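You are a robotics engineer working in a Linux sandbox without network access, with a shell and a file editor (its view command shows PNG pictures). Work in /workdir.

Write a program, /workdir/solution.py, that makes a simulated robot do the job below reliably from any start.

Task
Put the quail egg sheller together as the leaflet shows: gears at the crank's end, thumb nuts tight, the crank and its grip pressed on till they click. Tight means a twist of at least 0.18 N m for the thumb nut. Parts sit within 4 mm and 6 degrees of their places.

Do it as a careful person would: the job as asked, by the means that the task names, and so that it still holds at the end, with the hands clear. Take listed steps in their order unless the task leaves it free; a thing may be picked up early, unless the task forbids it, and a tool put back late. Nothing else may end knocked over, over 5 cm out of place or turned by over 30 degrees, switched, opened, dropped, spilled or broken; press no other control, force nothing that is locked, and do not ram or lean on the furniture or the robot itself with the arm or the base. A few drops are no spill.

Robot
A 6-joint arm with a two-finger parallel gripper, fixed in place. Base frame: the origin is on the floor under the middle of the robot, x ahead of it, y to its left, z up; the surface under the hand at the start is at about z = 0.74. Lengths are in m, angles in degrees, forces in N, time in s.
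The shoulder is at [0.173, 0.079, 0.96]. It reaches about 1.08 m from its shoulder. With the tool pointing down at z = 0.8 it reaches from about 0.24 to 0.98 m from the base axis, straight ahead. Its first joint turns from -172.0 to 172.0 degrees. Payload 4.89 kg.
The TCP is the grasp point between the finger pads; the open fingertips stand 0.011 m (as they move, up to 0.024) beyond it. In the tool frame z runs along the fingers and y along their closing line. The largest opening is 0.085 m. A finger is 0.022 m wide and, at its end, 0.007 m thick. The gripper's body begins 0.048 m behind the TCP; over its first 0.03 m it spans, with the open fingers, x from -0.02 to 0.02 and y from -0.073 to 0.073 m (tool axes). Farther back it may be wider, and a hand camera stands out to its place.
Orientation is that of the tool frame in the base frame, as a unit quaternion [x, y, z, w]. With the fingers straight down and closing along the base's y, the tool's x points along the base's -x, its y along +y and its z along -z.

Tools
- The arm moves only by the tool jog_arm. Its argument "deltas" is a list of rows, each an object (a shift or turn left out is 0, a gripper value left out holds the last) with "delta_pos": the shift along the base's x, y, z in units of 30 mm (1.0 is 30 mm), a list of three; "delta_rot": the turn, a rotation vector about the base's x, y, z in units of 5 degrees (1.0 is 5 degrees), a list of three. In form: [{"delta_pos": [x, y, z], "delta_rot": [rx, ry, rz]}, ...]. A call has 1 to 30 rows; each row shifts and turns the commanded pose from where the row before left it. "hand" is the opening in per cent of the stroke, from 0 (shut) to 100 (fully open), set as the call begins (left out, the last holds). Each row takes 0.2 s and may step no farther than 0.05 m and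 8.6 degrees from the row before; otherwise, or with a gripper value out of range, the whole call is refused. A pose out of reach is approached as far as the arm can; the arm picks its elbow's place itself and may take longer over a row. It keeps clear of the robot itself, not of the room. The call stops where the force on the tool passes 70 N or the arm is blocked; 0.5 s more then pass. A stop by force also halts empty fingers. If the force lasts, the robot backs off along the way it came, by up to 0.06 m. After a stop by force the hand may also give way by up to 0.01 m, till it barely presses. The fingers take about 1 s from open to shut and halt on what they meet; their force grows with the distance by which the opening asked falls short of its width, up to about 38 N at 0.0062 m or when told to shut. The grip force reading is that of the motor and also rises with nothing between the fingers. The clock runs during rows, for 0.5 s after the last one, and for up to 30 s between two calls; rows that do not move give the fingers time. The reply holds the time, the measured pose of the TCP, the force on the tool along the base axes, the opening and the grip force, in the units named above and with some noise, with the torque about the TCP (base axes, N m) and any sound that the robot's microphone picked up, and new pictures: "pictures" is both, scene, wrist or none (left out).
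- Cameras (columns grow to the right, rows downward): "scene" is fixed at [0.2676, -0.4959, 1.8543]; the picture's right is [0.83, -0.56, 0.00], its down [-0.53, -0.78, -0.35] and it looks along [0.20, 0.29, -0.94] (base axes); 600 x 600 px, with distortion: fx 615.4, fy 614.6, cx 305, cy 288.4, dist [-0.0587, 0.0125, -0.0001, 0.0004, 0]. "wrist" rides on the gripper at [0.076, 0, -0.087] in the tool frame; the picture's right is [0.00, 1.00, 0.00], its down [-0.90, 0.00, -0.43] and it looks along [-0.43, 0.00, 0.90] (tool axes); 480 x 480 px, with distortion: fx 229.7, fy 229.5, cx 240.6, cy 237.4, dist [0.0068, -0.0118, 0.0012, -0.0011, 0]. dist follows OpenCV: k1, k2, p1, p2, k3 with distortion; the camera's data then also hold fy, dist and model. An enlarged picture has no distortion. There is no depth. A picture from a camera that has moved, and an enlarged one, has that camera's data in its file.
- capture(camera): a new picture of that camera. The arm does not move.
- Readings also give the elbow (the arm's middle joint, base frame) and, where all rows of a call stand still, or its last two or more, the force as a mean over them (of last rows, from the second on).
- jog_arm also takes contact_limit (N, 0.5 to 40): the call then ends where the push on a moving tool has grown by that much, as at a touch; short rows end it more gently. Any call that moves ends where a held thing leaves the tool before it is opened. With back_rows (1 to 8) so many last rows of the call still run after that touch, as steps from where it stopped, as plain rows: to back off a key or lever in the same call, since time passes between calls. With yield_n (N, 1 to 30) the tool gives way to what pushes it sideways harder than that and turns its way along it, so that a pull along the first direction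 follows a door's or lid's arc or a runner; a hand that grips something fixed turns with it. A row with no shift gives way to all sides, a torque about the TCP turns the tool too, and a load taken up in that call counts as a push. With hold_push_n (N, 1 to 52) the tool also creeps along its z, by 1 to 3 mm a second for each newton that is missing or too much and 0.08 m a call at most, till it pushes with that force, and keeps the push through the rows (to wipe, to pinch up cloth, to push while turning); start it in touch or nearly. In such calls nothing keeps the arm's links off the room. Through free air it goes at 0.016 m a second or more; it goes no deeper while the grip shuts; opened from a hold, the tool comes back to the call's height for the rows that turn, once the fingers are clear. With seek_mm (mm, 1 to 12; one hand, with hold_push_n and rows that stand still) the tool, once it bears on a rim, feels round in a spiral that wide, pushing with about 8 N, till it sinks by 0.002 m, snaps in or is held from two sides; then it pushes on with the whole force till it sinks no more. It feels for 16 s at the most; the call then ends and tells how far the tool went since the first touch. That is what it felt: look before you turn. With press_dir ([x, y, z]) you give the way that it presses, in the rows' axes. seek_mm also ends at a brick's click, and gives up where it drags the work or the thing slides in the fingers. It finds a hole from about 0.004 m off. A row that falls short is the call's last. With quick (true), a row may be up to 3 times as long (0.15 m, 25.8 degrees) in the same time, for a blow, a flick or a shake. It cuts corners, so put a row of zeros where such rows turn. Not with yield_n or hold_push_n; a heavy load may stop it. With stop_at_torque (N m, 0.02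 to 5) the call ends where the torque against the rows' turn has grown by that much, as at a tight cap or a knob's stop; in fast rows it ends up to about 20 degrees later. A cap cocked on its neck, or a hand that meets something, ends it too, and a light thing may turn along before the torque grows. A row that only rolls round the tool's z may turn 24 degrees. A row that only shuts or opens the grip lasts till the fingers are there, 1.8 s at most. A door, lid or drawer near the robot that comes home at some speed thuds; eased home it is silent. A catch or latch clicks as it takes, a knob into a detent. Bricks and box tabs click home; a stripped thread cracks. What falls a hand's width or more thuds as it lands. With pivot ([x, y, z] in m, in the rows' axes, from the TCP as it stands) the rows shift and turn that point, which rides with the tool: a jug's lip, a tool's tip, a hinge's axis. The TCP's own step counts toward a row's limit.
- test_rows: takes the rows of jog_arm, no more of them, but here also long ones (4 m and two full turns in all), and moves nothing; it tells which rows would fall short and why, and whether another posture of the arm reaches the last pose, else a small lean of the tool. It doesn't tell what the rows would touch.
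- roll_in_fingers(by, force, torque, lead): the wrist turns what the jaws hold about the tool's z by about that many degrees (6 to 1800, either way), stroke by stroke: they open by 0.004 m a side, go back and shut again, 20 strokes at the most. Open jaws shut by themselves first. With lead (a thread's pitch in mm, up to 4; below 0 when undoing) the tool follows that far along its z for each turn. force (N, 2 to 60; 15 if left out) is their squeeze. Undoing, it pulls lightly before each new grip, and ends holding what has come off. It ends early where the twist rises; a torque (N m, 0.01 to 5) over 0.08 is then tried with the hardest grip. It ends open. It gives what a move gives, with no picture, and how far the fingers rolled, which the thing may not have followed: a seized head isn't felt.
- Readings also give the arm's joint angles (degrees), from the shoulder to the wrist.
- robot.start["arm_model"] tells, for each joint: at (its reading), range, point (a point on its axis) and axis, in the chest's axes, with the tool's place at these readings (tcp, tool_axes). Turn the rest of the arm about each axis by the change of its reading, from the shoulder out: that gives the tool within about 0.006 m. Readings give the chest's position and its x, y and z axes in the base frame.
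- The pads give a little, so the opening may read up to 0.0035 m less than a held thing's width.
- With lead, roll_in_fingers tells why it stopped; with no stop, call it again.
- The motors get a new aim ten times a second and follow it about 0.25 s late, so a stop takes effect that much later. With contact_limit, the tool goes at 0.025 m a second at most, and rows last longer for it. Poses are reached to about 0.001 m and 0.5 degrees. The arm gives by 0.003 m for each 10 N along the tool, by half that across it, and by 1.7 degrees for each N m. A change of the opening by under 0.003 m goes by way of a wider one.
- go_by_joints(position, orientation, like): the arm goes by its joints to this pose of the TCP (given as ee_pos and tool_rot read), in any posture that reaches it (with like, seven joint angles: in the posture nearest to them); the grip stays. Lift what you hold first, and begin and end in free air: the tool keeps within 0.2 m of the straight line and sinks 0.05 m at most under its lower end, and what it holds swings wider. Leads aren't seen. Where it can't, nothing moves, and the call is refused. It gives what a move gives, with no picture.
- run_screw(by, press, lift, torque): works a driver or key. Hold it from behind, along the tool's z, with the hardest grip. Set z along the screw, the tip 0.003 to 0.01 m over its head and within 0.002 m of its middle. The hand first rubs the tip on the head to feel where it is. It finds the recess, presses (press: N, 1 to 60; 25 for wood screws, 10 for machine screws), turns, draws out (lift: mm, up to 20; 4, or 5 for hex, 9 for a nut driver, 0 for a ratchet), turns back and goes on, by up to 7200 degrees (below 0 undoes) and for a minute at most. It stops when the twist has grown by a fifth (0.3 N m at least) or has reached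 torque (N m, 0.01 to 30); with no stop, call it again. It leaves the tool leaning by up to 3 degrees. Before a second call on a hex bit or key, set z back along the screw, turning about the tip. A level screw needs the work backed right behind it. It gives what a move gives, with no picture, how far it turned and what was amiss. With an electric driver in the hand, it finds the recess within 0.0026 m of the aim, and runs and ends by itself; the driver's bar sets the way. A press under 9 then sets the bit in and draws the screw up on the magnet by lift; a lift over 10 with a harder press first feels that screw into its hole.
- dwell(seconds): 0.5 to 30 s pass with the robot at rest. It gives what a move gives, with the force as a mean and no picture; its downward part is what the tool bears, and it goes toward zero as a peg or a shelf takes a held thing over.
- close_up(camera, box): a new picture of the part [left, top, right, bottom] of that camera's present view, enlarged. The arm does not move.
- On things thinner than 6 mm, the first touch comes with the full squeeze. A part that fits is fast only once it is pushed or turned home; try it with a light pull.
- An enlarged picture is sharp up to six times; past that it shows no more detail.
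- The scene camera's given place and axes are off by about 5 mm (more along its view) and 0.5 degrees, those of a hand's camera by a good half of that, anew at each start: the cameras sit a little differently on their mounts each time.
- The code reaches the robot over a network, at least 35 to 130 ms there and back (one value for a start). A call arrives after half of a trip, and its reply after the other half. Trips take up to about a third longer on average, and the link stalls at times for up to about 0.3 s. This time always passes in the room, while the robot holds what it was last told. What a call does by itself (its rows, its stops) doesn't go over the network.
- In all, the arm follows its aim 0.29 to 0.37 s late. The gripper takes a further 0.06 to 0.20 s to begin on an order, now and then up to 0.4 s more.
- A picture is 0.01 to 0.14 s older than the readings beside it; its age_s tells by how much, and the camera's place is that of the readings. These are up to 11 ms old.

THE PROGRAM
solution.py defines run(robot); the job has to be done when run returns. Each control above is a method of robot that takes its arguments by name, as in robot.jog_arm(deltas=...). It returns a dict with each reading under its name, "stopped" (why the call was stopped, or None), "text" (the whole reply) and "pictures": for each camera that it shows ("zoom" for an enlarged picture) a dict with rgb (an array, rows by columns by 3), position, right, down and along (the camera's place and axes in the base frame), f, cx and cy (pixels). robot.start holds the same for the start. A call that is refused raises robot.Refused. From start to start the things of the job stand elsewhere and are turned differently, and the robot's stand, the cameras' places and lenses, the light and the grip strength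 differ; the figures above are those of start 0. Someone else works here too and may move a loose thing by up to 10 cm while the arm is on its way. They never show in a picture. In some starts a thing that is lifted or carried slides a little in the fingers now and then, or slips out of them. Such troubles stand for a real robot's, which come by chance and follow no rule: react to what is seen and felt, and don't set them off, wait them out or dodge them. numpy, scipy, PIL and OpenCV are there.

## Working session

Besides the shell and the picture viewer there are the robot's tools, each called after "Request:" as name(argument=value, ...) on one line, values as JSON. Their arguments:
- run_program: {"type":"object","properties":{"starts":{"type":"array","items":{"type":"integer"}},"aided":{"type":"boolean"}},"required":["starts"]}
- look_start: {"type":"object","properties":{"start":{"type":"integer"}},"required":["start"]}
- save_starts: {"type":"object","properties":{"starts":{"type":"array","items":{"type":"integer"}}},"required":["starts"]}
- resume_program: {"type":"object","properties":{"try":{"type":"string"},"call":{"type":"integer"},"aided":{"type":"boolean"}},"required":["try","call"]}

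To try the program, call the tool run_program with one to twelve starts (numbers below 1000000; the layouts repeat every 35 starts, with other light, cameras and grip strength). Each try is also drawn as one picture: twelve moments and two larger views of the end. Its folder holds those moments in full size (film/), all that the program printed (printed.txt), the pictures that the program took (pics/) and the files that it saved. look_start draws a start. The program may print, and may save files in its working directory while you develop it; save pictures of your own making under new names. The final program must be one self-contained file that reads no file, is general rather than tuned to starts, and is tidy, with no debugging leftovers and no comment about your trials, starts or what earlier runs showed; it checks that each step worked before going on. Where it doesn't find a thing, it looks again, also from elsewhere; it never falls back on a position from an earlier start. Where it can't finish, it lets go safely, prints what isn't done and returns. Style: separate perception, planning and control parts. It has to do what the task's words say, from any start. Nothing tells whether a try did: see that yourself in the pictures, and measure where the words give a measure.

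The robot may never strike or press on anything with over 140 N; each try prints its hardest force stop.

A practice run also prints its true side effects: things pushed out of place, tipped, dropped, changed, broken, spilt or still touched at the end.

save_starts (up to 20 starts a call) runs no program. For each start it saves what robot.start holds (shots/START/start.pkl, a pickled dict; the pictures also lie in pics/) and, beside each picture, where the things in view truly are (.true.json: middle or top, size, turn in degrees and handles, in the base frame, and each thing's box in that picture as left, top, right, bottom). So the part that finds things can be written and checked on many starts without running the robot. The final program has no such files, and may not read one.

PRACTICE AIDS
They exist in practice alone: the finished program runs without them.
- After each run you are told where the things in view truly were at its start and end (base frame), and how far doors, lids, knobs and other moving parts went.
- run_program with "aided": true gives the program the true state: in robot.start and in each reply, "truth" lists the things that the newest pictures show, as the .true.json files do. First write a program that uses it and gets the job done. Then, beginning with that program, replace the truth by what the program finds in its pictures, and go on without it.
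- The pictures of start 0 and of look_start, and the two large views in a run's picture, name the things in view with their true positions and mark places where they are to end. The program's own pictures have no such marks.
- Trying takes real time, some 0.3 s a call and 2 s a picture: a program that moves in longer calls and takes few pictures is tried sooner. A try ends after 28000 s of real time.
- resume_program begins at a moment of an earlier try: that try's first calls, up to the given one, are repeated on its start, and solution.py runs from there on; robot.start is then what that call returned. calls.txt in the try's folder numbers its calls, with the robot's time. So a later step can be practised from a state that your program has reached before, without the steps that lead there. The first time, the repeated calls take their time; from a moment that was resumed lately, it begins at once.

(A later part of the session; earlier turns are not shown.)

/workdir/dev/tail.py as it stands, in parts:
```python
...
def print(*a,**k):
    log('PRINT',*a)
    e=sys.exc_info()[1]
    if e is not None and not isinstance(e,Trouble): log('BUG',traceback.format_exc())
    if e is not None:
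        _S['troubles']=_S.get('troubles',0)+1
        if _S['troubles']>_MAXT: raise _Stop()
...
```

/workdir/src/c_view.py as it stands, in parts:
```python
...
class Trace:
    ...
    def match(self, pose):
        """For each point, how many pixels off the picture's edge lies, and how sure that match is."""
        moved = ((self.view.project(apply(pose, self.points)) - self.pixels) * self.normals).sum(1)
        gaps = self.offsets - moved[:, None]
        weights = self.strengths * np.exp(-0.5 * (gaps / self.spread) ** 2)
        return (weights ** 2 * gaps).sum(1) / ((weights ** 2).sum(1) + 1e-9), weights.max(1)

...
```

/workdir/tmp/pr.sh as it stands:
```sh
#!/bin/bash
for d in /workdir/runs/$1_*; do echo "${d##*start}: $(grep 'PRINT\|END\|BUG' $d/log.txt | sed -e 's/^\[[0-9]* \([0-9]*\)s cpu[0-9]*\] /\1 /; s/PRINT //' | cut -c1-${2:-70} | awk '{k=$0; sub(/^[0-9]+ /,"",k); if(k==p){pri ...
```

Request:
run_program(starts=[4,5,6,8,9,10,11,12,13,14,15,18], aided=true)

```text
start 4: the program ran to its end; ended at 1298 s after 530 calls; force stops 0; side effects: none; picture: runs/016_start4/film.png
truly, at the start (base frame, m): sheller frame middle [0.564, -0.111, 0.797], turned 89.0 degrees; rubber roller middle [0.475, 0.193, 0.771], turned -89.0 degrees; rubber roller middle [0.525, 0.194, 0.771], turned -89.0 degrees; feed spiral middle [0.579, 0.195, 0.771], turned -89.0 degrees; shell pan middle [0.642, 0.195, 0.759], turned -89.0 degrees; side pane middle [0.695, 0.196, 0.79], turned -89.0 degrees; side pane middle [0.727, 0.197, 0.79], turned -89.0 degrees; red sheller cover middle [0.685, -0.425, 0.762], turned -90.0 degrees; white hopper middle [0.444, -0.114, 0.761], turned 42.0 degrees; hopper stopper middle [0.491, -0.61, 0.753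], turned -65.0 degrees; blue egg catcher middle [0.44, -0.275, 0.759], turned 162.0 degrees; worm shaft middle [0.6, -0.523, 0.81], turned -90.0 degrees; thumb nut middle [0.466, -0.34, 0.758], turned 20.0 degrees; thumb nut middle [0.426, -0.471, 0.748], turned -173.0 degrees; crank middle [0.547, -0.493, 0.762], turned 92.0 degrees; red crank grip middle [0.428, -0.525, 0.753], turned 110.0 degrees
truly, at the end (base frame, m): sheller frame middle [0.563, -0.111, 0.797], turned 90.0 degrees; rubber roller middle [0.552, -0.085, 0.788], turned 90.0 degrees; side pane middle [0.52, -0.089, 0.794], turned 89.0 degrees; red sheller cover middle [0.563, -0.079, 0.847], turned 90.0 degrees; white hopper middle [0.569, -0.068, 0.854], turned 106.0 degrees; hopper stopper middle [0.569, -0.069, 0.881], turned -19.0 degrees; blue egg catcher middle [0.563, -0.222, 0.773], turned 101.0 degrees; worm shaft middle [0.596, 0.017, 0.814], turned -44.0 degrees; thumb nut middle [0.524, 0.002, 0.848], turned 32.0 degrees; thumb nut middle [0.603, -0.18, 0.848], turned 138.0 degrees; crank middle [0.595, 0.034, 0.875], turned 91.0 degrees; red crank grip middle [0.595, 0.053, 0.885], turned 167.0 degrees; roller board middle [0.597, 0.194, 0.758], turned -89.0 degrees; sheller leaflet middle [0.887, -0.081, 0.873], turned -85.0 degrees

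start 5: the program ran to its end; ended at 1424 s after 616 calls; force stops 0; side effects: none; picture: runs/016_start5/film.png
truly, at the start (base frame, m): sheller frame middle [0.594, -0.222, 0.797], turned -96.0 degrees; rubber roller middle [0.397, 0.035, 0.761], turned -114.0 degrees; rubber roller middle [0.472, -0.189, 0.751], turned 88.0 degrees; feed spiral middle [0.516, 0.081, 0.771], turned -86.0 degrees; shell pan middle [0.579, 0.084, 0.759], turned -86.0 degrees; side pane middle [0.632, 0.088, 0.79], turned -86.0 degrees; side pane middle [0.664, 0.09, 0.79], turned -86.0 degrees; red sheller cover middle [0.635, -0.525, 0.762], turned -90.0 degrees; white hopper middle [0.389, -0.207, 0.761], turned -102.0 degrees; hopper stopper middle [0.563, -0.694, 0.753], turned -107.0 degrees; blue egg catcher middle [0.478, -0.671, 0.764], turned 79.0 degrees; worm shaft middle [0.55, -0.623, 0.81], turned -90.0 degrees; thumb nut middle [0.367, -0.359, 0.748], turned 172.0 degrees; thumb nut middle [0.379, -0.489, 0.748], turned 62.0 degrees; crank middle [0.468, -0.541, 0.762], turned -90.0 degrees; red crank grip middle [0.433, -0.507, 0.763], turned -94.0 degrees
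truly, at the end (base frame, m): sheller frame middle [0.593, -0.222, 0.797], turned -96.0 degrees; rubber roller middle [0.603, -0.249, 0.788], turned -96.0 degrees; rubber roller middle [0.579, -0.246, 0.788], turned -96.0 degrees; feed spiral middle [0.617, -0.251, 0.814], turned -96.0 degrees; side pane middle [0.548, -0.239, 0.794], turned 84.0 degrees; red sheller cover middle [0.591, -0.255, 0.847], turned -96.0 degrees; white hopper middle [0.584, -0.266, 0.854], turned -143.0 degrees; hopper stopper middle [0.584, -0.267, 0.881], turned -82.0 degrees; blue egg catcher middle [0.605, -0.112, 0.773], turned 39.0 degrees; worm shaft middle [0.548, -0.347, 0.814], turned -83.0 degrees; thumb nut middle [0.621, -0.338, 0.848], turned 160.0 degrees; thumb nut middle [0.561, -0.15, 0.848], turned 3.0 degrees; crank middle [0.547, -0.365, 0.874], turned -96.0 degrees; red crank grip middle [0.545, -0.384, 0.884], turned -110.0 degrees; roller board middle [0.534, 0.081, 0.758], turned -86.0 degrees; sheller leaflet middle [0.849, -0.266, 0.873], turned -94.0 degrees

start 6: the program ran to its end; ended at 1546 s after 719 calls; force stops 0; side effects: none; picture: runs/016_start6/film.png
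truly, at the start (base frame, m): sheller frame middle [0.606, -0.215, 0.797], turned -6.0 degrees; rubber roller middle [0.529, 0.112, 0.771], turned -88.0 degrees; rubber roller middle [0.579, 0.114, 0.771], turned -88.0 degrees; feed spiral middle [0.633, 0.116, 0.771], turned -88.0 degrees; shell pan middle [0.696, 0.117, 0.759], turned -88.0 degrees; side pane middle [0.749, 0.118, 0.79], turned -88.0 degrees; side pane middle [0.781, 0.119, 0.79], turned -88.0 degrees; red sheller cover middle [0.735, -0.525, 0.762], turned -90.0 degrees; white hopper middle [0.501, -0.359, 0.761], turned -146.0 degrees; hopper stopper middle [0.634, -0.451, 0.763], turned -162.0 degrees; blue egg catcher middle [0.552, -0.705, 0.759], turned -49.0 degrees; worm shaft middle [0.65, -0.623, 0.81], turned -90.0 degrees; thumb nut middle [0.597, -0.381, 0.748], turned -128.0 degrees; thumb nut middle [0.503, -0.477, 0.758], turned 1.0 degrees; crank middle [0.568, -0.542, 0.762], turned -90.0 degrees; red crank grip middle [0.522, -0.547, 0.763], turned -90.0 degrees
truly, at the end (base frame, m): sheller frame middle [0.606, -0.214, 0.797], turned -6.0 degrees; rubber roller middle [0.634, -0.204, 0.788], turned -6.0 degrees; rubber roller middle [0.631, -0.228, 0.788], turned -6.0 degrees; feed spiral middle [0.635, -0.19, 0.814], turned -6.0 degrees; side pane middle [0.633, -0.173, 0.794], turned 174.0 degrees; red sheller cover middle [0.638, -0.217, 0.847], turned -6.0 degrees; white hopper middle [0.649, -0.225, 0.854], turned -125.0 degrees; hopper stopper middle [0.649, -0.226, 0.881], turned -144.0 degrees; blue egg catcher middle [0.496, -0.202, 0.773], turned 1.0 degrees; worm shaft middle [0.731, -0.258, 0.814], turned -70.0 degrees; thumb nut middle [0.534, -0.247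, 0.848], turned 94.0 degrees; thumb nut middle [0.722, -0.185, 0.848], turned 9.0 degrees; crank middle [0.748, -0.26, 0.875], turned -6.0 degrees; red crank grip middle [0.768, -0.262, 0.885], turned -59.0 degrees; crank board middle [0.65, -0.525, 0.756], turned -90.0 degrees; roller board middle [0.651, 0.115, 0.758], turned -88.0 degrees

start 8: the program ran to its end; ended at 528 s after 340 calls; force stops 0; side effects: sh spiral on the floor; picture: runs/016_start8/film.png
truly, at the start (base frame, m): sheller frame middle [0.684, -0.074, 0.797], turned 15.0 degrees; rubber roller middle [0.572, 0.176, 0.771], turned -90.0 degrees; rubber roller middle [0.622, 0.176, 0.771], turned -90.0 degrees; feed spiral middle [0.676, 0.175, 0.771], turned -90.0 degrees; shell pan middle [0.739, 0.174, 0.759], turned -90.0 degrees; side pane middle [0.792, 0.174, 0.79], turned -90.0 degrees; side pane middle [0.824, 0.173, 0.79], turned -90.0 degrees; red sheller cover middle [0.793, -0.365, 0.762], turned -90.0 degrees; white hopper middle [0.648, -0.258, 0.771], turned -16.0 degrees; hopper stopper middle [0.717, -0.56, 0.753], turned -106.0 degrees; blue egg catcher middle [0.546, -0.483, 0.765], turned 70.0 degrees; worm shaft middle [0.708, -0.463, 0.81], turned -90.0 degrees; thumb nut middle [0.559, -0.223, 0.748], turned -111.0 degrees; thumb nut middle [0.648, -0.323, 0.758], turned 16.0 degrees; crank middle [0.573, -0.381, 0.762], turned 74.0 degrees; red crank grip middle [0.514, -0.395, 0.753], turned 44.0 degrees
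truly, at the end (base frame, m): sheller frame middle [0.684, -0.074, 0.797], turned 15.0 degrees; rubber roller middle [0.572, 0.175, 0.771], turned -90.0 degrees; rubber roller middle [0.622, 0.176, 0.771], turned -90.0 degrees; feed spiral middle [0.48, 0.172, 0.013], turned -32.0 degrees; shell pan middle [0.739, 0.174, 0.759], turned -90.0 degrees; side pane middle [0.792, 0.174, 0.79], turned -90.0 degrees; side pane middle [0.824, 0.174, 0.79], turned -90.0 degrees; red sheller cover middle [0.793, -0.365, 0.762], turned -90.0 degrees; white hopper middle [0.648, -0.258, 0.771], turned -16.0 degrees; hopper stopper middle [0.717, -0.56, 0.753], turned -106.0 degrees; blue egg catcher middle [0.576, -0.103, 0.773], turned 123.0 degrees; worm shaft middle [0.708, -0.463, 0.81], turned -90.0 degrees; thumb nut middle [0.559, -0.223, 0.748], turned -111.0 degrees; thumb nut middle [0.648, -0.323, 0.758], turned 16.0 degrees; crank middle [0.573, -0.381, 0.762], turned 74.0 degrees; red crank grip middle [0.514, -0.395, 0.753], turned 44.0 degrees

start 9: the program ran to its end; ended at 1447 s after 656 calls; force stops 0; side effects: none; picture: runs/016_start9/film.png
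truly, at the start (base frame, m): sheller frame middle [0.718, -0.224, 0.797], turned -84.0 degrees; rubber roller middle [0.49, 0.099, 0.761], turned -115.0 degrees; rubber roller middle [0.572, -0.198, 0.751], turned 86.0 degrees; feed spiral middle [0.617, 0.107, 0.771], turned -88.0 degrees; shell pan middle [0.68, 0.109, 0.759], turned -88.0 degrees; side pane middle [0.732, 0.111, 0.79], turned -88.0 degrees; side pane middle [0.764, 0.113, 0.79], turned -88.0 degrees; red sheller cover middle [0.735, -0.525, 0.762], turned -90.0 degrees; white hopper middle [0.501, -0.265, 0.761], turned 116.0 degrees; hopper stopper middle [0.625, -0.52, 0.763], turned -90.0 degrees; blue egg catcher middle [0.594, -0.683, 0.759], turned 139.0 degrees; worm shaft middle [0.65, -0.623, 0.81], turned -90.0 degrees; thumb nut middle [0.561, -0.368, 0.748], turned 139.0 degrees; thumb nut middle [0.507, -0.494, 0.758], turned -99.0 degrees; crank middle [0.547, -0.595, 0.762], turned 153.0 degrees; red crank grip middle [0.469, -0.531, 0.753], turned 89.0 degrees
truly, at the end (base frame, m): sheller frame middle [0.718, -0.224, 0.797], turned -84.0 degrees; rubber roller middle [0.732, -0.248, 0.788], turned -84.0 degrees; rubber roller middle [0.709, -0.251, 0.788], turned -84.0 degrees; feed spiral middle [0.746, -0.247, 0.814], turned -84.0 degrees; side pane middle [0.678, -0.251, 0.794], turned 96.0 degrees; red sheller cover middle [0.722, -0.256, 0.847], turned -84.0 degrees; white hopper middle [0.717, -0.269, 0.854], turned 85.0 degrees; hopper stopper middle [0.717, -0.269, 0.881], turned -75.0 degrees; blue egg catcher middle [0.707, -0.113, 0.773], turned 118.0 degrees; worm shaft middle [0.7, -0.355, 0.814], turned -60.0 degrees; thumb nut middle [0.671, -0.16,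 0.848], turned 156.0 degrees; thumb nut middle [0.769, -0.332, 0.848], turned -123.0 degrees; crank middle [0.702, -0.373, 0.875], turned -84.0 degrees; red crank grip middle [0.704, -0.392, 0.884], turned 49.0 degrees; sheller leaflet middle [0.925, -0.193, 0.873], turned -87.0 degrees; roller board middle [0.635, 0.107, 0.758], turned -88.0 degrees

start 10: the program ran to its end; ended at 1245 s after 529 calls; force stops 0; side effects: none; picture: runs/016_start10/film.png
truly, at the start (base frame, m): sheller frame middle [0.708, -0.113, 0.797], turned -88.0 degrees; rubber roller middle [0.514, 0.202, 0.771], turned -95.0 degrees; rubber roller middle [0.528, -0.069, 0.751], turned 80.0 degrees; feed spiral middle [0.618, 0.193, 0.771], turned -95.0 degrees; shell pan middle [0.68, 0.186, 0.759], turned -95.0 degrees; side pane middle [0.733, 0.181, 0.79], turned -95.0 degrees; side pane middle [0.765, 0.178, 0.79], turned -95.0 degrees; red sheller cover middle [0.735, -0.425, 0.762], turned -90.0 degrees; white hopper middle [0.535, -0.222, 0.761], turned -75.0 degrees; hopper stopper middle [0.629, -0.46, 0.763], turned -123.0 degrees; blue egg catcher middle [0.484, -0.479, 0.765], turned -155.0 degrees; worm shaft middle [0.65, -0.523, 0.81], turned -90.0 degrees; thumb nut middle [0.526, -0.317, 0.758], turned -67.0 degrees; thumb nut middle [0.481, -0.376, 0.748], turned -20.0 degrees; crank middle [0.568, -0.441, 0.762], turned -90.0 degrees; red crank grip middle [0.469, -0.547, 0.753], turned -178.0 degrees
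truly, at the end (base frame, m): sheller frame middle [0.707, -0.113, 0.797], turned -88.0 degrees; side pane middle [0.665, -0.136, 0.794], turned 92.0 degrees; red sheller cover middle [0.708, -0.145, 0.847], turned -88.0 degrees; white hopper middle [0.702, -0.157, 0.854], turned -113.0 degrees; hopper stopper middle [0.703, -0.157, 0.881], turned -101.0 degrees; blue egg catcher middle [0.703, -0.003, 0.773], turned 162.0 degrees; worm shaft middle [0.679, -0.242, 0.814], turned -76.0 degrees; thumb nut middle [0.665, -0.046, 0.848], turned -58.0 degrees; thumb nut middle [0.751, -0.224, 0.848], turned -61.0 degrees; crank middle [0.678, -0.259, 0.875], turned -90.0 degrees; red crank grip middle [0.678, -0.279, 0.885], turned 137.0 degrees; sheller leaflet middle [0.939, -0.076, 0.873], turned -87.0 degrees; crank board middle [0.65, -0.425, 0.756], turned -90.0 degrees

start 11: the program ran to its end; ended at 1223 s after 495 calls; force stops 0; side effects: none; picture: runs/016_start11/film.png
truly, at the start (base frame, m): sheller frame middle [0.607, -0.152, 0.797], turned -19.0 degrees; rubber roller middle [0.483, 0.121, 0.771], turned -90.0 degrees; rubber roller middle [0.429, 0.132, 0.751], turned -96.0 degrees; feed spiral middle [0.587, 0.121, 0.771], turned -90.0 degrees; shell pan middle [0.65, 0.12, 0.759], turned -90.0 degrees; side pane middle [0.703, 0.12, 0.79], turned -90.0 degrees; side pane middle [0.735, 0.12, 0.79], turned -90.0 degrees; red sheller cover middle [0.685, -0.475, 0.762], turned -90.0 degrees; white hopper middle [0.583, -0.467, 0.771], turned 117.0 degrees; hopper stopper middle [0.518, -0.302, 0.753], turned 83.0 degrees; blue egg catcher middle [0.475, -0.634, 0.759], turned -98.0 degrees; worm shaft middle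 [0.6, -0.573, 0.81], turned -90.0 degrees; thumb nut middle [0.414, -0.367, 0.748], turned -66.0 degrees; thumb nut middle [0.472, -0.471, 0.758], turned -108.0 degrees; crank middle [0.501, -0.566, 0.762], turned -14.0 degrees; red crank grip middle [0.42, -0.533, 0.753], turned -119.0 degrees
truly, at the end (base frame, m): sheller frame middle [0.607, -0.153, 0.797], turned -19.0 degrees; red sheller cover middle [0.637, -0.164, 0.847], turned -19.0 degrees; white hopper middle [0.647, -0.174, 0.854], turned 143.0 degrees; hopper stopper middle [0.648, -0.174, 0.881], turned 100.0 degrees; blue egg catcher middle [0.503, -0.116, 0.773], turned -58.0 degrees; worm shaft middle [0.718, -0.226, 0.814], turned -51.0 degrees; thumb nut middle [0.727, -0.152, 0.848], turned -85.0 degrees; thumb nut middle [0.529, -0.168, 0.848], turned -112.0 degrees; crank middle [0.735, -0.231, 0.875], turned -19.0 degrees; red crank grip middle [0.753, -0.238, 0.884], turned -109.0 degrees; sheller leaflet middle [0.875, -0.175, 0.873], turned -90.0 degrees; roller board middle [0.605, 0.12, 0.758], turned -90.0 degrees; crank board middle [0.6, -0.475, 0.756], turned -90.0 degrees

start 12: the program ran to its end; ended at 1336 s after 629 calls; force stops 0; side effects: none; picture: runs/016_start12/film.png
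truly, at the start (base frame, m): sheller frame middle [0.719, -0.071, 0.797], turned -98.0 degrees; rubber roller middle [0.514, 0.224, 0.771], turned -85.0 degrees; rubber roller middle [0.564, 0.228, 0.771], turned -85.0 degrees; feed spiral middle [0.618, 0.233, 0.771], turned -85.0 degrees; shell pan middle [0.681, 0.238, 0.759], turned -85.0 degrees; side pane middle [0.733, 0.243, 0.79], turned -85.0 degrees; side pane middle [0.765, 0.246, 0.79], turned -85.0 degrees; red sheller cover middle [0.735, -0.375, 0.762], turned -90.0 degrees; white hopper middle [0.533, -0.198, 0.761], turned -133.0 degrees; hopper stopper middle [0.627, -0.551, 0.753], turned 142.0 degrees; blue egg catcher middle [0.509, -0.497, 0.769], turned 175.0 degrees; worm shaft middle [0.65, -0.473, 0.81], turned -90.0 degrees; thumb nut middle [0.483, -0.27, 0.748], turned -14.0 degrees; thumb nut middle [0.554, -0.349, 0.758], turned -70.0 degrees; crank middle [0.595, -0.46, 0.762], turned -84.0 degrees; red crank grip middle [0.461, -0.42, 0.753], turned 152.0 degrees
truly, at the end (base frame, m): sheller frame middle [0.718, -0.071, 0.797], turned -98.0 degrees; rubber roller middle [0.727, -0.097, 0.788], turned -98.0 degrees; rubber roller middle [0.703, -0.095, 0.788], turned -98.0 degrees; side pane middle [0.673, -0.087, 0.794], turned -98.0 degrees; red sheller cover middle [0.715, -0.102, 0.847], turned -98.0 degrees; white hopper middle [0.708, -0.113, 0.854], turned -65.0 degrees; hopper stopper middle [0.707, -0.113, 0.881], turned 176.0 degrees; blue egg catcher middle [0.733, 0.039, 0.773], turned -63.0 degrees; worm shaft middle [0.67, -0.193, 0.814], turned -64.0 degrees; thumb nut middle [0.688, 0.003, 0.848], turned -65.0 degrees; thumb nut middle [0.743, -0.187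, 0.848], turned -73.0 degrees; crank middle [0.668, -0.21, 0.875], turned -97.0 degrees; red crank grip middle [0.666, -0.229, 0.885], turned 116.0 degrees; roller board middle [0.636, 0.234, 0.758], turned -85.0 degrees; sheller leaflet middle [0.955, -0.133, 0.873], turned -90.0 degrees; crank board middle [0.65, -0.375, 0.756], turned -90.0 degrees

start 13: the program ran to its end; ended at 1361 s after 621 calls; force stops 0; side effects: none; picture: runs/016_start13/film.png
truly, at the start (base frame, m): sheller frame middle [0.669, -0.268, 0.797], turned -91.0 degrees; rubber roller middle [0.468, 0.018, 0.771], turned -83.0 degrees; rubber roller middle [0.517, 0.024, 0.771], turned -83.0 degrees; feed spiral middle [0.571, 0.031, 0.771], turned -83.0 degrees; shell pan middle [0.634, 0.037, 0.759], turned -83.0 degrees; side pane middle [0.686, 0.044, 0.79], turned -83.0 degrees; side pane middle [0.718, 0.047, 0.79], turned -83.0 degrees; red sheller cover middle [0.685, -0.575, 0.762], turned -90.0 degrees; white hopper middle [0.502, -0.353, 0.761], turned -42.0 degrees; hopper stopper middle [0.67, -0.739, 0.753], turned -162.0 degrees; blue egg catcher middle [0.544, -0.493, 0.769], turned -175.0 degrees; worm shaft middle [0.6, -0.673, 0.81], turned -90.0 degrees; thumb nut middle [0.459, -0.45, 0.758], turned -36.0 degrees; thumb nut middle [0.488, -0.54, 0.758], turned -90.0 degrees; crank middle [0.518, -0.592, 0.762], turned -90.0 degrees; red crank grip middle [0.428, -0.561, 0.753], turned 59.0 degrees
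truly, at the end (base frame, m): sheller frame middle [0.669, -0.268, 0.797], turned -91.0 degrees; rubber roller middle [0.68, -0.294, 0.788], turned -91.0 degrees; rubber roller middle [0.657, -0.293, 0.788], turned -91.0 degrees; feed spiral middle [0.695, -0.294, 0.814], turned -91.0 degrees; side pane middle [0.626, -0.289, 0.794], turned -91.0 degrees; red sheller cover middle [0.669, -0.3, 0.847], turned -91.0 degrees; white hopper middle [0.663, -0.313, 0.854], turned -66.0 degrees; hopper stopper middle [0.662, -0.313, 0.881], turned -141.0 degrees; blue egg catcher middle [0.67, -0.156, 0.773], turned 139.0 degrees; worm shaft middle [0.636, -0.396, 0.814], turned -77.0 degrees; thumb nut middle [0.708, -0.381, 0.848], turned -56.0 degrees; thumb nut middle [0.63, -0.199, 0.848], turned -106.0 degrees; crank middle [0.635, -0.413, 0.875], turned -91.0 degrees; red crank grip middle [0.634, -0.433, 0.884], turned -1.0 degrees; roller board middle [0.589, 0.032, 0.758], turned -83.0 degrees; sheller leaflet middle [0.904, -0.309, 0.873], turned -99.0 degrees

start 14: the program ran to its end; ended at 1484 s after 677 calls; force stops 0; side effects: none; picture: runs/016_start14/film.png
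truly, at the start (base frame, m): sheller frame middle [0.708, -0.18, 0.797], turned -88.0 degrees; rubber roller middle [0.527, 0.109, 0.771], turned -91.0 degrees; rubber roller middle [0.577, 0.108, 0.771], turned -91.0 degrees; feed spiral middle [0.511, -0.139, 0.753], turned 96.0 degrees; shell pan middle [0.694, 0.106, 0.759], turned -91.0 degrees; side pane middle [0.747, 0.105, 0.79], turned -91.0 degrees; side pane middle [0.779, 0.105, 0.79], turned -91.0 degrees; red sheller cover middle [0.735, -0.475, 0.762], turned -90.0 degrees; white hopper middle [0.521, -0.314, 0.761], turned 89.0 degrees; hopper stopper middle [0.619, -0.667, 0.753], turned -8.0 degrees; blue egg catcher middle [0.635, -0.376, 0.769], turned 4.0 degrees; worm shaft middle [0.65, -0.573, 0.81], turned -90.0 degrees; thumb nut middle [0.477, -0.37, 0.748], turned -84.0 degrees; thumb nut middle [0.473, -0.422, 0.748], turned 91.0 degrees; crank middle [0.542, -0.5, 0.762], turned 144.0 degrees; red crank grip middle [0.469, -0.551, 0.753], turned 140.0 degrees
truly, at the end (base frame, m): sheller frame middle [0.708, -0.18, 0.797], turned -87.0 degrees; rubber roller middle [0.721, -0.205, 0.788], turned -87.0 degrees; rubber roller middle [0.697, -0.207, 0.788], turned -87.0 degrees; feed spiral middle [0.734, -0.205, 0.814], turned -87.0 degrees; side pane middle [0.666, -0.204, 0.794], turned 93.0 degrees; red sheller cover middle [0.709, -0.212, 0.847], turned -87.0 degrees; white hopper middle [0.704, -0.224, 0.854], turned 59.0 degrees; hopper stopper middle [0.703, -0.224, 0.881], turned 30.0 degrees; blue egg catcher middle [0.704, -0.069, 0.773], turned -51.0 degrees; worm shaft middle [0.682, -0.31, 0.814], turned -68.0 degrees; thumb nut middle [0.665, -0.113, 0.848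], turned -159.0 degrees; thumb nut middle [0.753, -0.291, 0.848], turned 29.0 degrees; crank middle [0.683, -0.327, 0.875], turned -88.0 degrees; red crank grip middle [0.683, -0.347, 0.885], turned 101.0 degrees; sheller leaflet middle [0.92, -0.123, 0.873], turned -90.0 degrees; roller board middle [0.649, 0.106, 0.758], turned -91.0 degrees

start 15: the program ran to its end; ended at 1567 s after 1083 calls; force stops 0; side effects: none; picture: runs/016_start15/film.png
truly, at the start (base frame, m): sheller frame middle [0.635, -0.274, 0.797], turned -79.0 degrees; rubber roller middle [0.425, 0.052, 0.751], turned -85.0 degrees; rubber roller middle [0.533, 0.021, 0.771], turned -90.0 degrees; feed spiral middle [0.587, 0.021, 0.771], turned -90.0 degrees; shell pan middle [0.65, 0.02, 0.759], turned -90.0 degrees; side pane middle [0.703, 0.02, 0.79], turned -90.0 degrees; side pane middle [0.735, 0.02, 0.79], turned -90.0 degrees; red sheller cover middle [0.685, -0.575, 0.762], turned -90.0 degrees; white hopper middle [0.453, -0.364, 0.761], turned -103.0 degrees; hopper stopper middle [0.575, -0.57, 0.763], turned -90.0 degrees; blue egg catcher middle [0.49, -0.727, 0.759], turned 21.0 degrees; worm shaft middle [0.6, -0.673, 0.81], turned -90.0 degrees; thumb nut middle [0.429, -0.478, 0.748], turned -107.0 degrees; thumb nut middle [0.462, -0.531, 0.758], turned 38.0 degrees; crank middle [0.518, -0.591, 0.762], turned -90.0 degrees; red crank grip middle [0.421, -0.63, 0.753], turned 109.0 degrees
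truly, at the end (base frame, m): sheller frame middle [0.635, -0.274, 0.797], turned -79.0 degrees; rubber roller middle [0.425, 0.052, 0.751], turned -85.0 degrees; rubber roller middle [0.652, -0.297, 0.788], turned -79.0 degrees; feed spiral middle [0.587, 0.021, 0.771], turned -90.0 degrees; shell pan middle [0.64, -0.296, 0.763], turned 102.0 degrees; side pane middle [0.703, 0.02, 0.79], turned -90.0 degrees; side pane middle [0.735, 0.02, 0.79], turned -90.0 degrees; red sheller cover middle [0.685, -0.575, 0.762], turned -90.0 degrees; white hopper middle [0.453, -0.364, 0.761], turned -103.0 degrees; hopper stopper middle [0.575, -0.57, 0.763], turned -90.0 degrees; blue egg catcher middle [0.614, -0.165, 0.773], turned 11.0 degrees; worm shaft middle [0.6, -0.673, 0.81], turned -90.0 degrees; thumb nut middle [0.429, -0.478, 0.748], turned -107.0 degrees; thumb nut middle [0.462, -0.531, 0.758], turned 38.0 degrees; crank middle [0.518, -0.591, 0.762], turned -90.0 degrees; red crank grip middle [0.421, -0.63, 0.753], turned 109.0 degrees

start 18: the program ran to its end; ended at 1348 s after 630 calls; force stops 0; side effects: none; picture: runs/016_start18/film.png
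truly, at the start (base frame, m): sheller frame middle [0.551, -0.229, 0.797], turned -95.0 degrees; rubber roller middle [0.51, 0.068, 0.761], turned -95.0 degrees; rubber roller middle [0.414, 0.106, 0.771], turned -96.0 degrees; feed spiral middle [0.468, 0.101, 0.771], turned -96.0 degrees; shell pan middle [0.359, -0.149, 0.749], turned -92.0 degrees; side pane middle [0.583, 0.089, 0.79], turned -96.0 degrees; side pane middle [0.615, 0.085, 0.79], turned -96.0 degrees; red sheller cover middle [0.585, -0.525, 0.762], turned -90.0 degrees; white hopper middle [0.352, -0.292, 0.761], turned 135.0 degrees; hopper stopper middle [0.475, -0.52, 0.763], turned -90.0 degrees; blue egg catcher middle [0.407, -0.67, 0.765], turned -136.0 degrees; worm shaft middle [0.5, -0.623, 0.81], turned -90.0 degrees; thumb nut middle [0.326, -0.437, 0.748], turned 2.0 degrees; thumb nut middle [0.374, -0.462, 0.758], turned 130.0 degrees; crank middle [0.418, -0.541, 0.762], turned -90.0 degrees; red crank grip middle [0.311, -0.53, 0.753], turned -167.0 degrees
truly, at the end (base frame, m): sheller frame middle [0.551, -0.23, 0.797], turned -95.0 degrees; rubber roller middle [0.537, -0.255, 0.788], turned -95.0 degrees; rubber roller middle [0.56, -0.257, 0.788], turned -94.0 degrees; feed spiral middle [0.575, -0.258, 0.814], turned -95.0 degrees; side pane middle [0.506, -0.248, 0.794], turned 85.0 degrees; red sheller cover middle [0.548, -0.263, 0.847], turned -95.0 degrees; white hopper middle [0.54, -0.275, 0.854], turned 104.0 degrees; hopper stopper middle [0.54, -0.275, 0.881], turned -65.0 degrees; blue egg catcher middle [0.559, -0.119, 0.773], turned -166.0 degrees; worm shaft middle [0.509, -0.356, 0.814], turned -79.0 degrees; thumb nut middle [0.582, -0.345,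 0.848], turned -58.0 degrees; thumb nut middle [0.516, -0.158, 0.848], turned 127.0 degrees; crank middle [0.507, -0.374, 0.874], turned -95.0 degrees; red crank grip middle [0.505, -0.393, 0.884], turned -170.0 degrees; sheller leaflet middle [0.779, -0.168, 0.873], turned -89.0 degrees; roller board middle [0.486, 0.098, 0.758], turned -96.0 degrees
```

```bash
cd /workdir; tmp/pr.sh 016; python tmp/st.py 016; cat tmp/ev.sh tmp/seg.sh; for d in runs/016_*; do grep CURVE $d/log.txt | sed -e 's/.*CURVE//' | python -c "
import sys,re
o=[]
for l in sys.stdin:
    m=re.match(r' (\d+) \[(.*?)\] tool (\S+) (.*)',l); T=[float(x) for x in m[2].split(',')]; y=re.search(r'yaw (\S+)',m[4])
    o.append(f'{sum(T)/3:.2f}'+(f'({y[1]})' if y else '')+('CRACK' if 'crack' in l else ''))
if o: print('$d'[9:],' '.join(o))"; done
```

```text
10:  | 1245 JOB DONE | 1245 The sheller is put together. | 1245 END cpu 105 wall 1716 MB 332
11:  | 1223 JOB DONE | 1223 The sheller is put together. | 1223 END cpu 104 wall 1677 MB 325
12:  | 1202 JOB DONE | 1336 The sheller is put together. | 1336 END cpu 116 wall 1971 MB 331
13:  | 1215 JOB DONE | 1361 The sheller is put together. | 1361 END cpu 111 wall 2059 MB 334
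14:  | 542 cover: the cover has been moved | 1330 JOB DONE | 1484 The sheller is put together. | 1484 END cpu 111 wall 2124 MB 331
15:  | 388 first roller: the roller is not to be found | 625 second roller: the roller is not to be found+++++ | 1566 dev stop | 1566 END cpu 345 wall 1982 MB 325
18:  | 1206 JOB DONE | 1348 The sheller is put together. | 1348 END cpu 105 wall 1975 MB 328
4:  | 774 second nut: the nut has been moved | 1298 JOB DONE | 1298 The sheller is put together. | 1298 END cpu 110 wall 1712 MB 329
5:  | 1273 JOB DONE | 1424 The sheller is put together. | 1424 END cpu 105 wall 2042 MB 326
6:  | 488 cover: the cover has been moved | 807 second nut: it has slipped out of the fingers | 1404 JOB DONE | 1546 The sheller is put together. | 1546 END cpu 139 wall 2217 MB 332
8:  | 187 pan: there is no way to take hold of it++++++ | 528 dev stop | 528 END cpu 117 wall 890 MB 319
9:  | 1077 crank: it has slipped out of the fingers | 1296 JOB DONE | 1447 The sheller is put together. | 1447 END cpu 131 wall 2108 MB 336
catcher 0 0 0 1 1 0 1 1 1 1 1 1 | q>0.72 d<1.7 a<0.2
pan 0 2 0 1 3(14:29) 0 2(18:21) 1 0(5:6) 0 1(9:6) | q>0.60 d<1.4 a<0.8
roller -0(10:9) 6 0 7(11:11) 2 6 8 6(13:10) -0 8 0 6(18:6) 6 0 5 4 3(5:6) 1(6:15) 8 8 8 | q>0.61 d<1.1 a<0.2
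spiral 0 5 -0 1 0 1 0 0 0 -8(8:13) 1 | q>0.58 d<1.3 a<0.1
pane 42 0(10:6) 35(11:8) -0(11:7) 6 7 13(13:8) 25 24 3(14:27) 6 8 0(4:10) 3(4:6) 3 -0(5:6) 6 1(6:7) 9 12 | q>0.50 d<1.7 a<0.4
cover 0 0 0 0 0 1 1 0 0 0 | q>0.68 d<1.3 a<0.3
nut 6(10:9) 6(10:14) 6 6 0 6 6 6 7 6 6 6 6 6 6 6 6 6 1 1 6 7 6 | q>0.75 d<1.2 a<0.2
shaft -0 10 9 0 7 11 0 10 2 0 | q>0.73 d<1.5 a<0.3
hopper 0 -0 0 0 0 0 0 -0 -0 0 | q>0.88 d<1.0 a<0.3
crank 7 4 4 4 4 4 9 4 4 5 | q>0.78 d<2.0 a<0.4
stopper 3 1 1 0 -0 1 0 0 1 1 | q>0.62 d<2.1 a<0.2
grip 15 4 4 5 3 15 13 4 4 5 | q>0.00 d<2.5 a<0.6
11 pan q0.77 [2 1 0] r[-2 0 0] e0.3
12 pan q0.72 [1 0 1] r[-3 0 0] e1.9; pane q0.82 [0 0 0] r[0 0 0] e7.0; hopper q0.83 [-1 0 3] r[0 -2 0] e0.6
14 catcher q0.71 [0 0 -2] r[-3 0 0] e0.9; pane q0.81 [0 -1 0] r[0 0 0] e3.5; pane q0.73 [0 0 0] r[0 0 0] e3.4
6 roller q0.74 [-1 1 3] r[0 -1 0] e1.8
9 catcher q0.75 [0 1 -2] r[-3 0 0] e0.9
#!/bin/bash
# ev.sh run from to [width]: events only, with view numbers
awk -v a="$2" -v b="$3" '$0~a{f=1} f{print} f&&$0~b&&!($0~a){exit}' /workdir/runs/$1/log.txt | grep -v "\]   \. \|line_up\|lower to\|track_sheller => moved 0" | sed -e 's/^\[[0-9]* \([0-9]*\)s cpu[0-9]*\]/\1s/; s/  */ /g; s/\[ /[/g; s/ \]/]/g; s/ => / /' | awk '/take view/{v=$NF; next} {print "v"v, $0}' | cut -c1-${4:-150}
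#!/bin/bash
# seg.sh run from-pattern to-pattern [width]
awk -v a="$2" -v b="$3" '$0~a{f=1} f{print} f&&$0~b&&!($0~a){exit}' /workdir/runs/$1/log.txt | grep -v 'take =>\|line_up $' | sed -e 's/ cpu[0-9]*\]/]/; s/  */ /g; s/\[ /[/g; s/ \]/]/g; s/. jog_ //; s/.contact_limit.: /cl/; s/, /,/g' | cut -c1-${4:-200}
start12 -0.03(-43.0) -0.04 -0.02(-43.0) -0.01 -0.02(-43.0) -0.00 0.01(-43.0) -0.01 0.00(-43.0) -0.02 -0.05(-43.0) -0.05 -0.08(-42.0) -0.07 0.00(-42.0) 0.02 0.07(-44.0) 0.13 0.14(-51.0) 0.09 0.12(-58.0) 0.20 0.16(-64.0) 0.18 0.11(-65.0) 0.13
start13 0.06(-86.0) 0.11 0.08(-87.0) 0.07 0.10(-88.0) 0.07 0.13(-89.0) 0.06 0.11(-90.0) 0.18 0.14(-92.0) 0.13 0.21(-95.0) 0.20 0.25(-98.0) 0.17 0.11(-100.0) 0.21 0.20(-104.0) 0.11 0.15(-105.0) 0.05 0.02(-106.0) -0.09 -0.10(-105.0) -0.16
start14 0.00(-139.0) 0.10 0.06(-140.0) 0.02 0.03(-140.0) 0.01 0.01(-140.0) -0.01 0.04(-140.0) -0.00 0.02(-141.0) 0.01 -0.05(-141.0) -0.04 -0.02(-140.0) -0.10 -0.10(-140.0) 0.04 0.17(-143.0) 0.20 0.18(-150.0) 0.21 0.26(-156.0) 0.20 0.19(-158.0) 0.20
start18 0.10(133.0) 0.09 0.10(132.0) 0.10 0.08(132.0) 0.13 0.12(131.0) 0.08 0.09(131.0) 0.08 0.07(130.0) 0.12 0.10(130.0) 0.04 0.04(130.0) 0.02 0.05(130.0) 0.02 -0.05(130.0) -0.08 0.08(130.0) 0.17 0.12(127.0) 0.09 0.06(127.0) 0.04
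start5 -0.08(11.0) -0.05 -0.09(12.0) 0.01 0.00(12.0) 0.08 0.05(11.0) 0.06 0.10(11.0) 0.14 0.16(10.0) 0.12 0.14(7.0) 0.13 0.16(6.0) 0.18 0.09(5.0) 0.08 0.12(4.0) 0.08 0.08(4.0) -0.01 0.02(4.0) -0.08 0.12(4.0) 0.17
start6 -0.04(118.0) -0.06 -0.04(118.0) -0.05 -0.02(118.0) -0.01 -0.04(118.0) 0.11 -0.03(118.0) 0.07 0.07(116.0) 0.06 0.17(114.0) 0.04 0.22(112.0) 0.11 0.16(109.0) 0.22 0.22(102.0) 0.28 0.26(95.0) 0.21 0.18(94.0) 0.13 0.07(94.0) 0.01
start9 0.09(171.0) 0.06 0.02(171.0) 0.15 0.10(170.0) 0.10 0.12(169.0) 0.09 0.02(169.0) 0.08 0.14(166.0) 0.16 0.13(163.0) 0.13 0.18(160.0) 0.09 0.17(158.0) 0.10 0.14(157.0) 0.09 0.04(157.0) 0.03 0.00(157.0) -0.06 -0.08(157.0) 0.18
```

```bash
cd /workdir && for s in 13 12; do awk '/JOB DONE/{f=1} f' runs/016_start$s/log.txt | grep "jog_ [23] \|CURVE" | python -c "
import sys,re
o=[]
for l in sys.stdin:
    if 'CURVE' in l: print(' '.join(o), l.split(']')[-1].strip()); o=[]
    else:
        m=re.search(r'F \[(.*?)\] T \[(.*?)\] gap (\S+)',l); o.append(m[2].split(',')[2]+(f' g{m[3]} F[{m[1]}] Tx{m[2].split(\",\")[0]}' if len(o)==3 else ''))
"; done; grep -h "\. roll" runs/016_start{12,13,5}/log.txt | sed -e 's/.*-> //' | cut -c1-170
```

```text
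 0.09  0.02  0.07 tool -15.4  0 yaw -86.0
 0.14  0.13  0.17  0.02 g26.4 F[-0.2 -0.2  0.1] Tx0.06 tool -15.6
 0.26  0.08  0.13  0.04 g26.4 F[-0.3 -0.2 -0.2] Tx0.23 tool -16.2  0 yaw -87.0
 0.28  0.11  0.04  0.05 g26.4 F[-0.1 -0.1  0. ] Tx0.25 tool -16.7
 0.21  0.13  0.05  0.11 g26.4 F[-0.1  0.4  0.1] Tx0.12 tool -17.1  0 yaw -88.0
 0.23  0.17  0.03  0.02 g26.4 F[ 0.2 -0.1  0.3] Tx0.26 tool -17.6
 0.35  0.15  0.18  0.05 g26.4 F[-0.4  0.1 -0.1] Tx-0.07 tool -18.2  0 yaw -89.0
 0.09  0.03  0.08  0.06 g26.4 F[-0.1 -0.1 -1.2] Tx0.33 tool -18.8
 0.29  0.22  0.05  0.05 g26.4 F[-0.   0.2 -1.6] Tx-0.09 tool -19.1  0 yaw -90.0
 0.3  0.29  0.18  0.07 g26.4 F[ 3.4 -0.8 -1.8] Tx0.22 tool -20.5
 0.31  0.22  0.15  0.04 g26.4 F[ 3.4 -0.9 -1.8] Tx0.17 tool -22.0  0 yaw -92.0
 0.37  0.15  0.04  0.19 g26.4 F[-0.2 -0.2 -1.5] Tx-0.31 tool -23.5
 0.2  0.27  0.26  0.09 g26.4 F[-0.4 -0.3  0.1] Tx0.19 tool -25.3  0 yaw -95.0
 0.27  0.22  0.23  0.14 g26.4 F[0.3 0.2 2.6] Tx-0.09 tool -26.3
 0.31  0.32  0.24  0.18 g26.4 F[0.1 0.  2.8] Tx-0.18 tool -28.0  0 yaw -98.0
 0.45  0.24  0.14  0.14 g26.4 F[-0.1 -0.1  0.3] Tx-0.06 tool -29.5
 0.35  0.17  0.04  0.11 g27.0 F[-0.2 -0.2  0.4] Tx0.02 tool -30.9 0 yaw -100.0
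 0.55  0.16  0.16  0.3 g27.2 F[ 0.1 -0.1  2.7] Tx-0.14 tool -34.7
 0.43  0.26  0.09  0.25 g27.2 F[-0.3  0.3  0.5] Tx-0.19 tool -38.8 0 yaw -104.0
 0.37  0.11  0.19  0.04 g27.5 F[ 0.1 -0.   0.4] Tx0.19 tool -42.9
 0.2  0.27  -0.04  0.21 g27.8 F[ 0.2 -0.   0.1] Tx-0.09 tool -47.2 0 yaw -105.0
 0.18  0.13  -0.04  0.07 g27.8 F[1.3 3.1 0.4] Tx-0.1 tool -51.2
 0.21  0.07  -0.05  0.04 g27.8 F[1.9 2.8 0.1] Tx-0.16 tool -55.0 0 yaw -106.0
 0.01  0.0  -0.08  -0.19 g27.4 F[0.4 0.6 0.3] Tx0.24 tool -59.5
 0.04  -0.16  0.01  -0.16 g27.4 F[-0.1  0.3  0.2] Tx-0.03 tool -63.6 0 yaw -105.0
 0.08  -0.11  -0.2  -0.16 g26.6 F[0.2 0.3 0.5] Tx0.23 tool -67.3
 0.01  -0.05  -0.06 tool 7.2  0 yaw -43.0
 -0.04  -0.08  -0.01  -0.03 g28.2 F[0.  1.5 0.3] Tx-0.11 tool 7.2
 0.09  -0.05  0.06  -0.08 g28.2 F[ 0.2 -0.2  0.4] Tx0.17 tool 6.8  0 yaw -43.0
 0.18  0.01  -0.04  0.01 g28.2 F[-0.1 -0.1  0.4] Tx-0.17 tool 6.2
 -0.01  0.01  -0.02  -0.04 g27.5 F[ 0.  -0.1  0.5] Tx0.14 tool 5.6  0 yaw -43.0
 0.05  0.05  -0.05  -0.01 g27.5 F[2.4 1.9 0.3] Tx-0.18 tool 5.2
 0.1  0.02  0.05  -0.05 g27.5 F[2.6 2.  0. ] Tx0.23 tool 4.5  0 yaw -43.0
 0.07  -0.01  -0.02  0.0 g27.5 F[2.6 2.1 0.2] Tx-0.16 tool 4.0
 0.16  0.04  -0.02  -0.01 g27.5 F[-2.4  2.7  0.8] Tx-0.15 tool 3.4  0 yaw -43.0
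 0.16  0.01  0.0  -0.06 g27.5 F[-0.5  5.2 -0. ] Tx0.18 tool 2.2
 0.06  -0.04  0.0  -0.1 g27.5 F[-1.7  3.5  0.5] Tx0.25 tool 0.6  0 yaw -43.0
 0.04  0.0  -0.04  -0.1 g27.3 F[-1.4  3.2  0. ] Tx0.17 tool -1.1
 -0.06  -0.1  -0.08  -0.07 g27.3 F[-0.3  0.3 -0.8] Tx0.13 tool -2.6  0 yaw -42.0
 0.12  -0.03  -0.08  -0.1 g26.8 F[-0.1  0.3 -1.3] Tx0.3 tool -3.8
 0.16  -0.01  0.05  -0.04 g26.8 F[ 0.2 -0.3 -1. ] Tx0.24 tool -5.3  0 yaw -42.0
 0.1  -0.02  0.03  0.06 g26.1 F[-0.1 -0.3 -1.2] Tx-0.28 tool -6.8
 0.1  0.04  0.1  0.08 g26.1 F[ 0.  -0.1 -0.7] Tx0.15 tool -8.1  0 yaw -44.0
 0.14  0.12  0.14  0.14 g26.9 F[ 2.8 -2.  -1.2] Tx-0.18 tool -12.2
 0.29  0.12  0.17  0.12 g26.9 F[ 3.   2.6 -1. ] Tx0.08 tool -16.0  0 yaw -51.0
 0.26  0.11  0.09  0.06 g26.9 F[-0.4 -0.1 -1.1] Tx0.11 tool -20.0
 0.22  0.09  0.1  0.16 g26.9 F[-0.1 -0.2  2.9] Tx-0.19 tool -23.8  0 yaw -58.0
 0.34  0.22  0.13  0.26 g26.9 F[ 0.  -0.1  0.5] Tx-0.14 tool -27.8
 0.43  0.21  0.15  0.13 g27.2 F[-0.3 -0.2  0.5] Tx-0.08 tool -31.9  0 yaw -64.0
 0.34  0.24  0.14  0.17 g27.6 F[-0.3 -0.   0.5] Tx0.01 tool -36.0
 0.23  0.16  0.07  0.1 g27.6 F[-0.1  0.3  0.5] Tx0.07 tool -40.0  0 yaw -65.0
 0.21  0.17  0.09  0.14 g27.9 F[ 0.1 -0.4  0.7] Tx-0.14 tool -44.0
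[ 742.6 -187.6  873. ] F [0.1 0.  0. ] T [0.0, -0.01, 0.04] gap 40.7 j151.6 fingers rolled: 1070.0 | strokes: 7
[ 743.4 -187.5  870.9] F [ 0.  -0.2  0.1] T [0.03, 0.01, -0.01] gap 40.7 j151.7 fingers rolled: 900.0 | strokes: 6
[ 743.  -187.5  870.6] F [ 0.1  0.1 -0.1] T [-0.02, 0.04, 0.0] gap 40.7 j6.9 fingers rolled: 202.0 | strokes: 4 | stopped: the twist at the wrist rose to the torque asked
[ 743.1 -187.5  870.6] F [-0.  -0.1  0.1] T [0.01, 0.0, -0.01] gap 40.7 j10.6 fingers rolled: 0.0 | strokes: 2 | stopped: the twist at the wrist rose to the torque asked 
[688.2   2.6 871.8] F [-0.2 -0.1  0.1] T [-0.02, 0.0, 0.01] gap 42.1 j150.4 fingers rolled: 1070.0 | strokes: 7
[688.1   2.9 870.5] F [ 0.1 -0.1 -0.1] T [0.02, -0.02, 0.03] gap 40.6 j149.9 fingers rolled: 900.0 | strokes: 6
[687.6   2.6 870. ] F [0.1 0.  0. ] T [0.02, 0.0, 0.01] gap 40.6 j-7.6 fingers rolled: 202.0 | strokes: 4 | stopped: the twist at the wrist rose to the torque asked for
[687.6   2.6 870. ] F [0.  0.2 0.1] T [0.01, 0.02, 0.03] gap 40.6 j-5.6 fingers rolled: 0.0 | strokes: 2 | stopped: the twist at the wrist rose to the torque asked for
[ 707.2 -381.2  872.2] F [ 0.  -0.  -0.2] T [0.0, 0.02, -0.02] gap 40.4 j149.6 fingers rolled: 1060.0 | strokes: 7
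[ 708.1 -381.3  870.3] F [ 0.1 -0.   0.1] T [0.01, 0.0, -0.02] gap 40.4 j148.9 fingers rolled: 900.0 | strokes: 6
[ 707.8 -381.2  870.3] F [ 0.1  0.2 -0. ] T [0.0, 0.0, 0.01] gap 40.4 j13.5 fingers rolled: 200.0 | strokes: 4 | stopped: the twist at the wrist rose to the torque asked 
[ 707.9 -381.1  870.4] F [ 0.  -0.  -0.1] T [0.0, -0.01, -0.01] gap 40.4 j15.2 fingers rolled: 0.0 | strokes: 2 | stopped: the twist at the wrist rose to the torque asked
[ 630.7 -199.4  873.2] F [-0.3 -0.1 -0.1] T [-0.01, -0.02, 0.01] gap 40.7 j153.0 fingers rolled: 1070.0 | strokes: 7
[ 630.2 -199.2  872.6] F [ 0.   0.  -0.1] T [0.01, 0.0, 0.01] gap 40.7 j152.4 fingers rolled: 900.0 | strokes: 6
[ 629.9 -199.1  872.4] F [-0. -0. -0.] T [-0.02, -0.01, 0.03] gap 40.7 j12.9 fingers rolled: 200.0 | strokes: 4 | stopped: the twist at the wrist rose to the torque asked
[ 629.9 -199.1  872.4] F [-0.  -0.1 -0.1] T [0.02, -0.03, 0.04] gap 40.7 j17.2 fingers rolled: 0.0 | strokes: 2 | stopped: the twist at the wrist rose to the torque asked
[ 621.4 -338.   874.1] F [ 0.   0.2 -0. ] T [0.01, -0.01, 0.0] gap 41.0 j148.8 fingers rolled: 1070.0 | strokes: 7
[ 621.4 -338.3  872.6] F [ 0.1 -0.3  0. ] T [0.01, 0.01, 0.01] gap 41.0 j148.5 fingers rolled: 900.0 | strokes: 6
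[ 621.  -338.2  872.1] F [-0.  -0.  -0.1] T [0.02, -0.01, 0.02] gap 41.0 j9.7 fingers rolled: 202.0 | strokes: 4 | stopped: the twist at the wrist rose to the torque aske
[ 621.1 -338.2  872.2] F [-0.3 -0.3 -0. ] T [0.01, 0.02, 0.0] gap 41.0 j12.3 fingers rolled: 0.0 | strokes: 2 | stopped: the twist at the wrist rose to the torque asked f
[ 560.5 -149.7  872.7] F [-0.1  0.1 -0.1] T [0.01, 0.01, 0.03] gap 41.0 j149.9 fingers rolled: 1060.0 | strokes: 7
[ 561.2 -149.7  870.2] F [ 0.4 -0.   0.2] T [0.0, 0.01, 0.01] gap 41.0 j150.3 fingers rolled: 900.0 | strokes: 6
[ 561.8 -149.6  869.8] F [ 0.1 -0.1  0.1] T [0.0, 0.0, -0.02] gap 41.0 j-39.0 fingers rolled: 228.0 | strokes: 4 | stopped: the twist at the wrist rose to the torque aske
[ 562.1 -149.5  870.2] F [ 0.2  0.3 -0. ] T [-0.01, -0.03, 0.0] gap 42.0 j-45.0 fingers rolled: 48.0 | strokes: 2 | stopped: the twist at the wrist rose to the torque ask
[ 562.1 -149.6  870.3] F [ 0.1  0.2 -0.1] T [-0.01, -0.02, 0.04] gap 41.3 j-43.0 fingers rolled: 0.0 | strokes: 2 | stopped: the twist at the wrist rose to the torque ask
```

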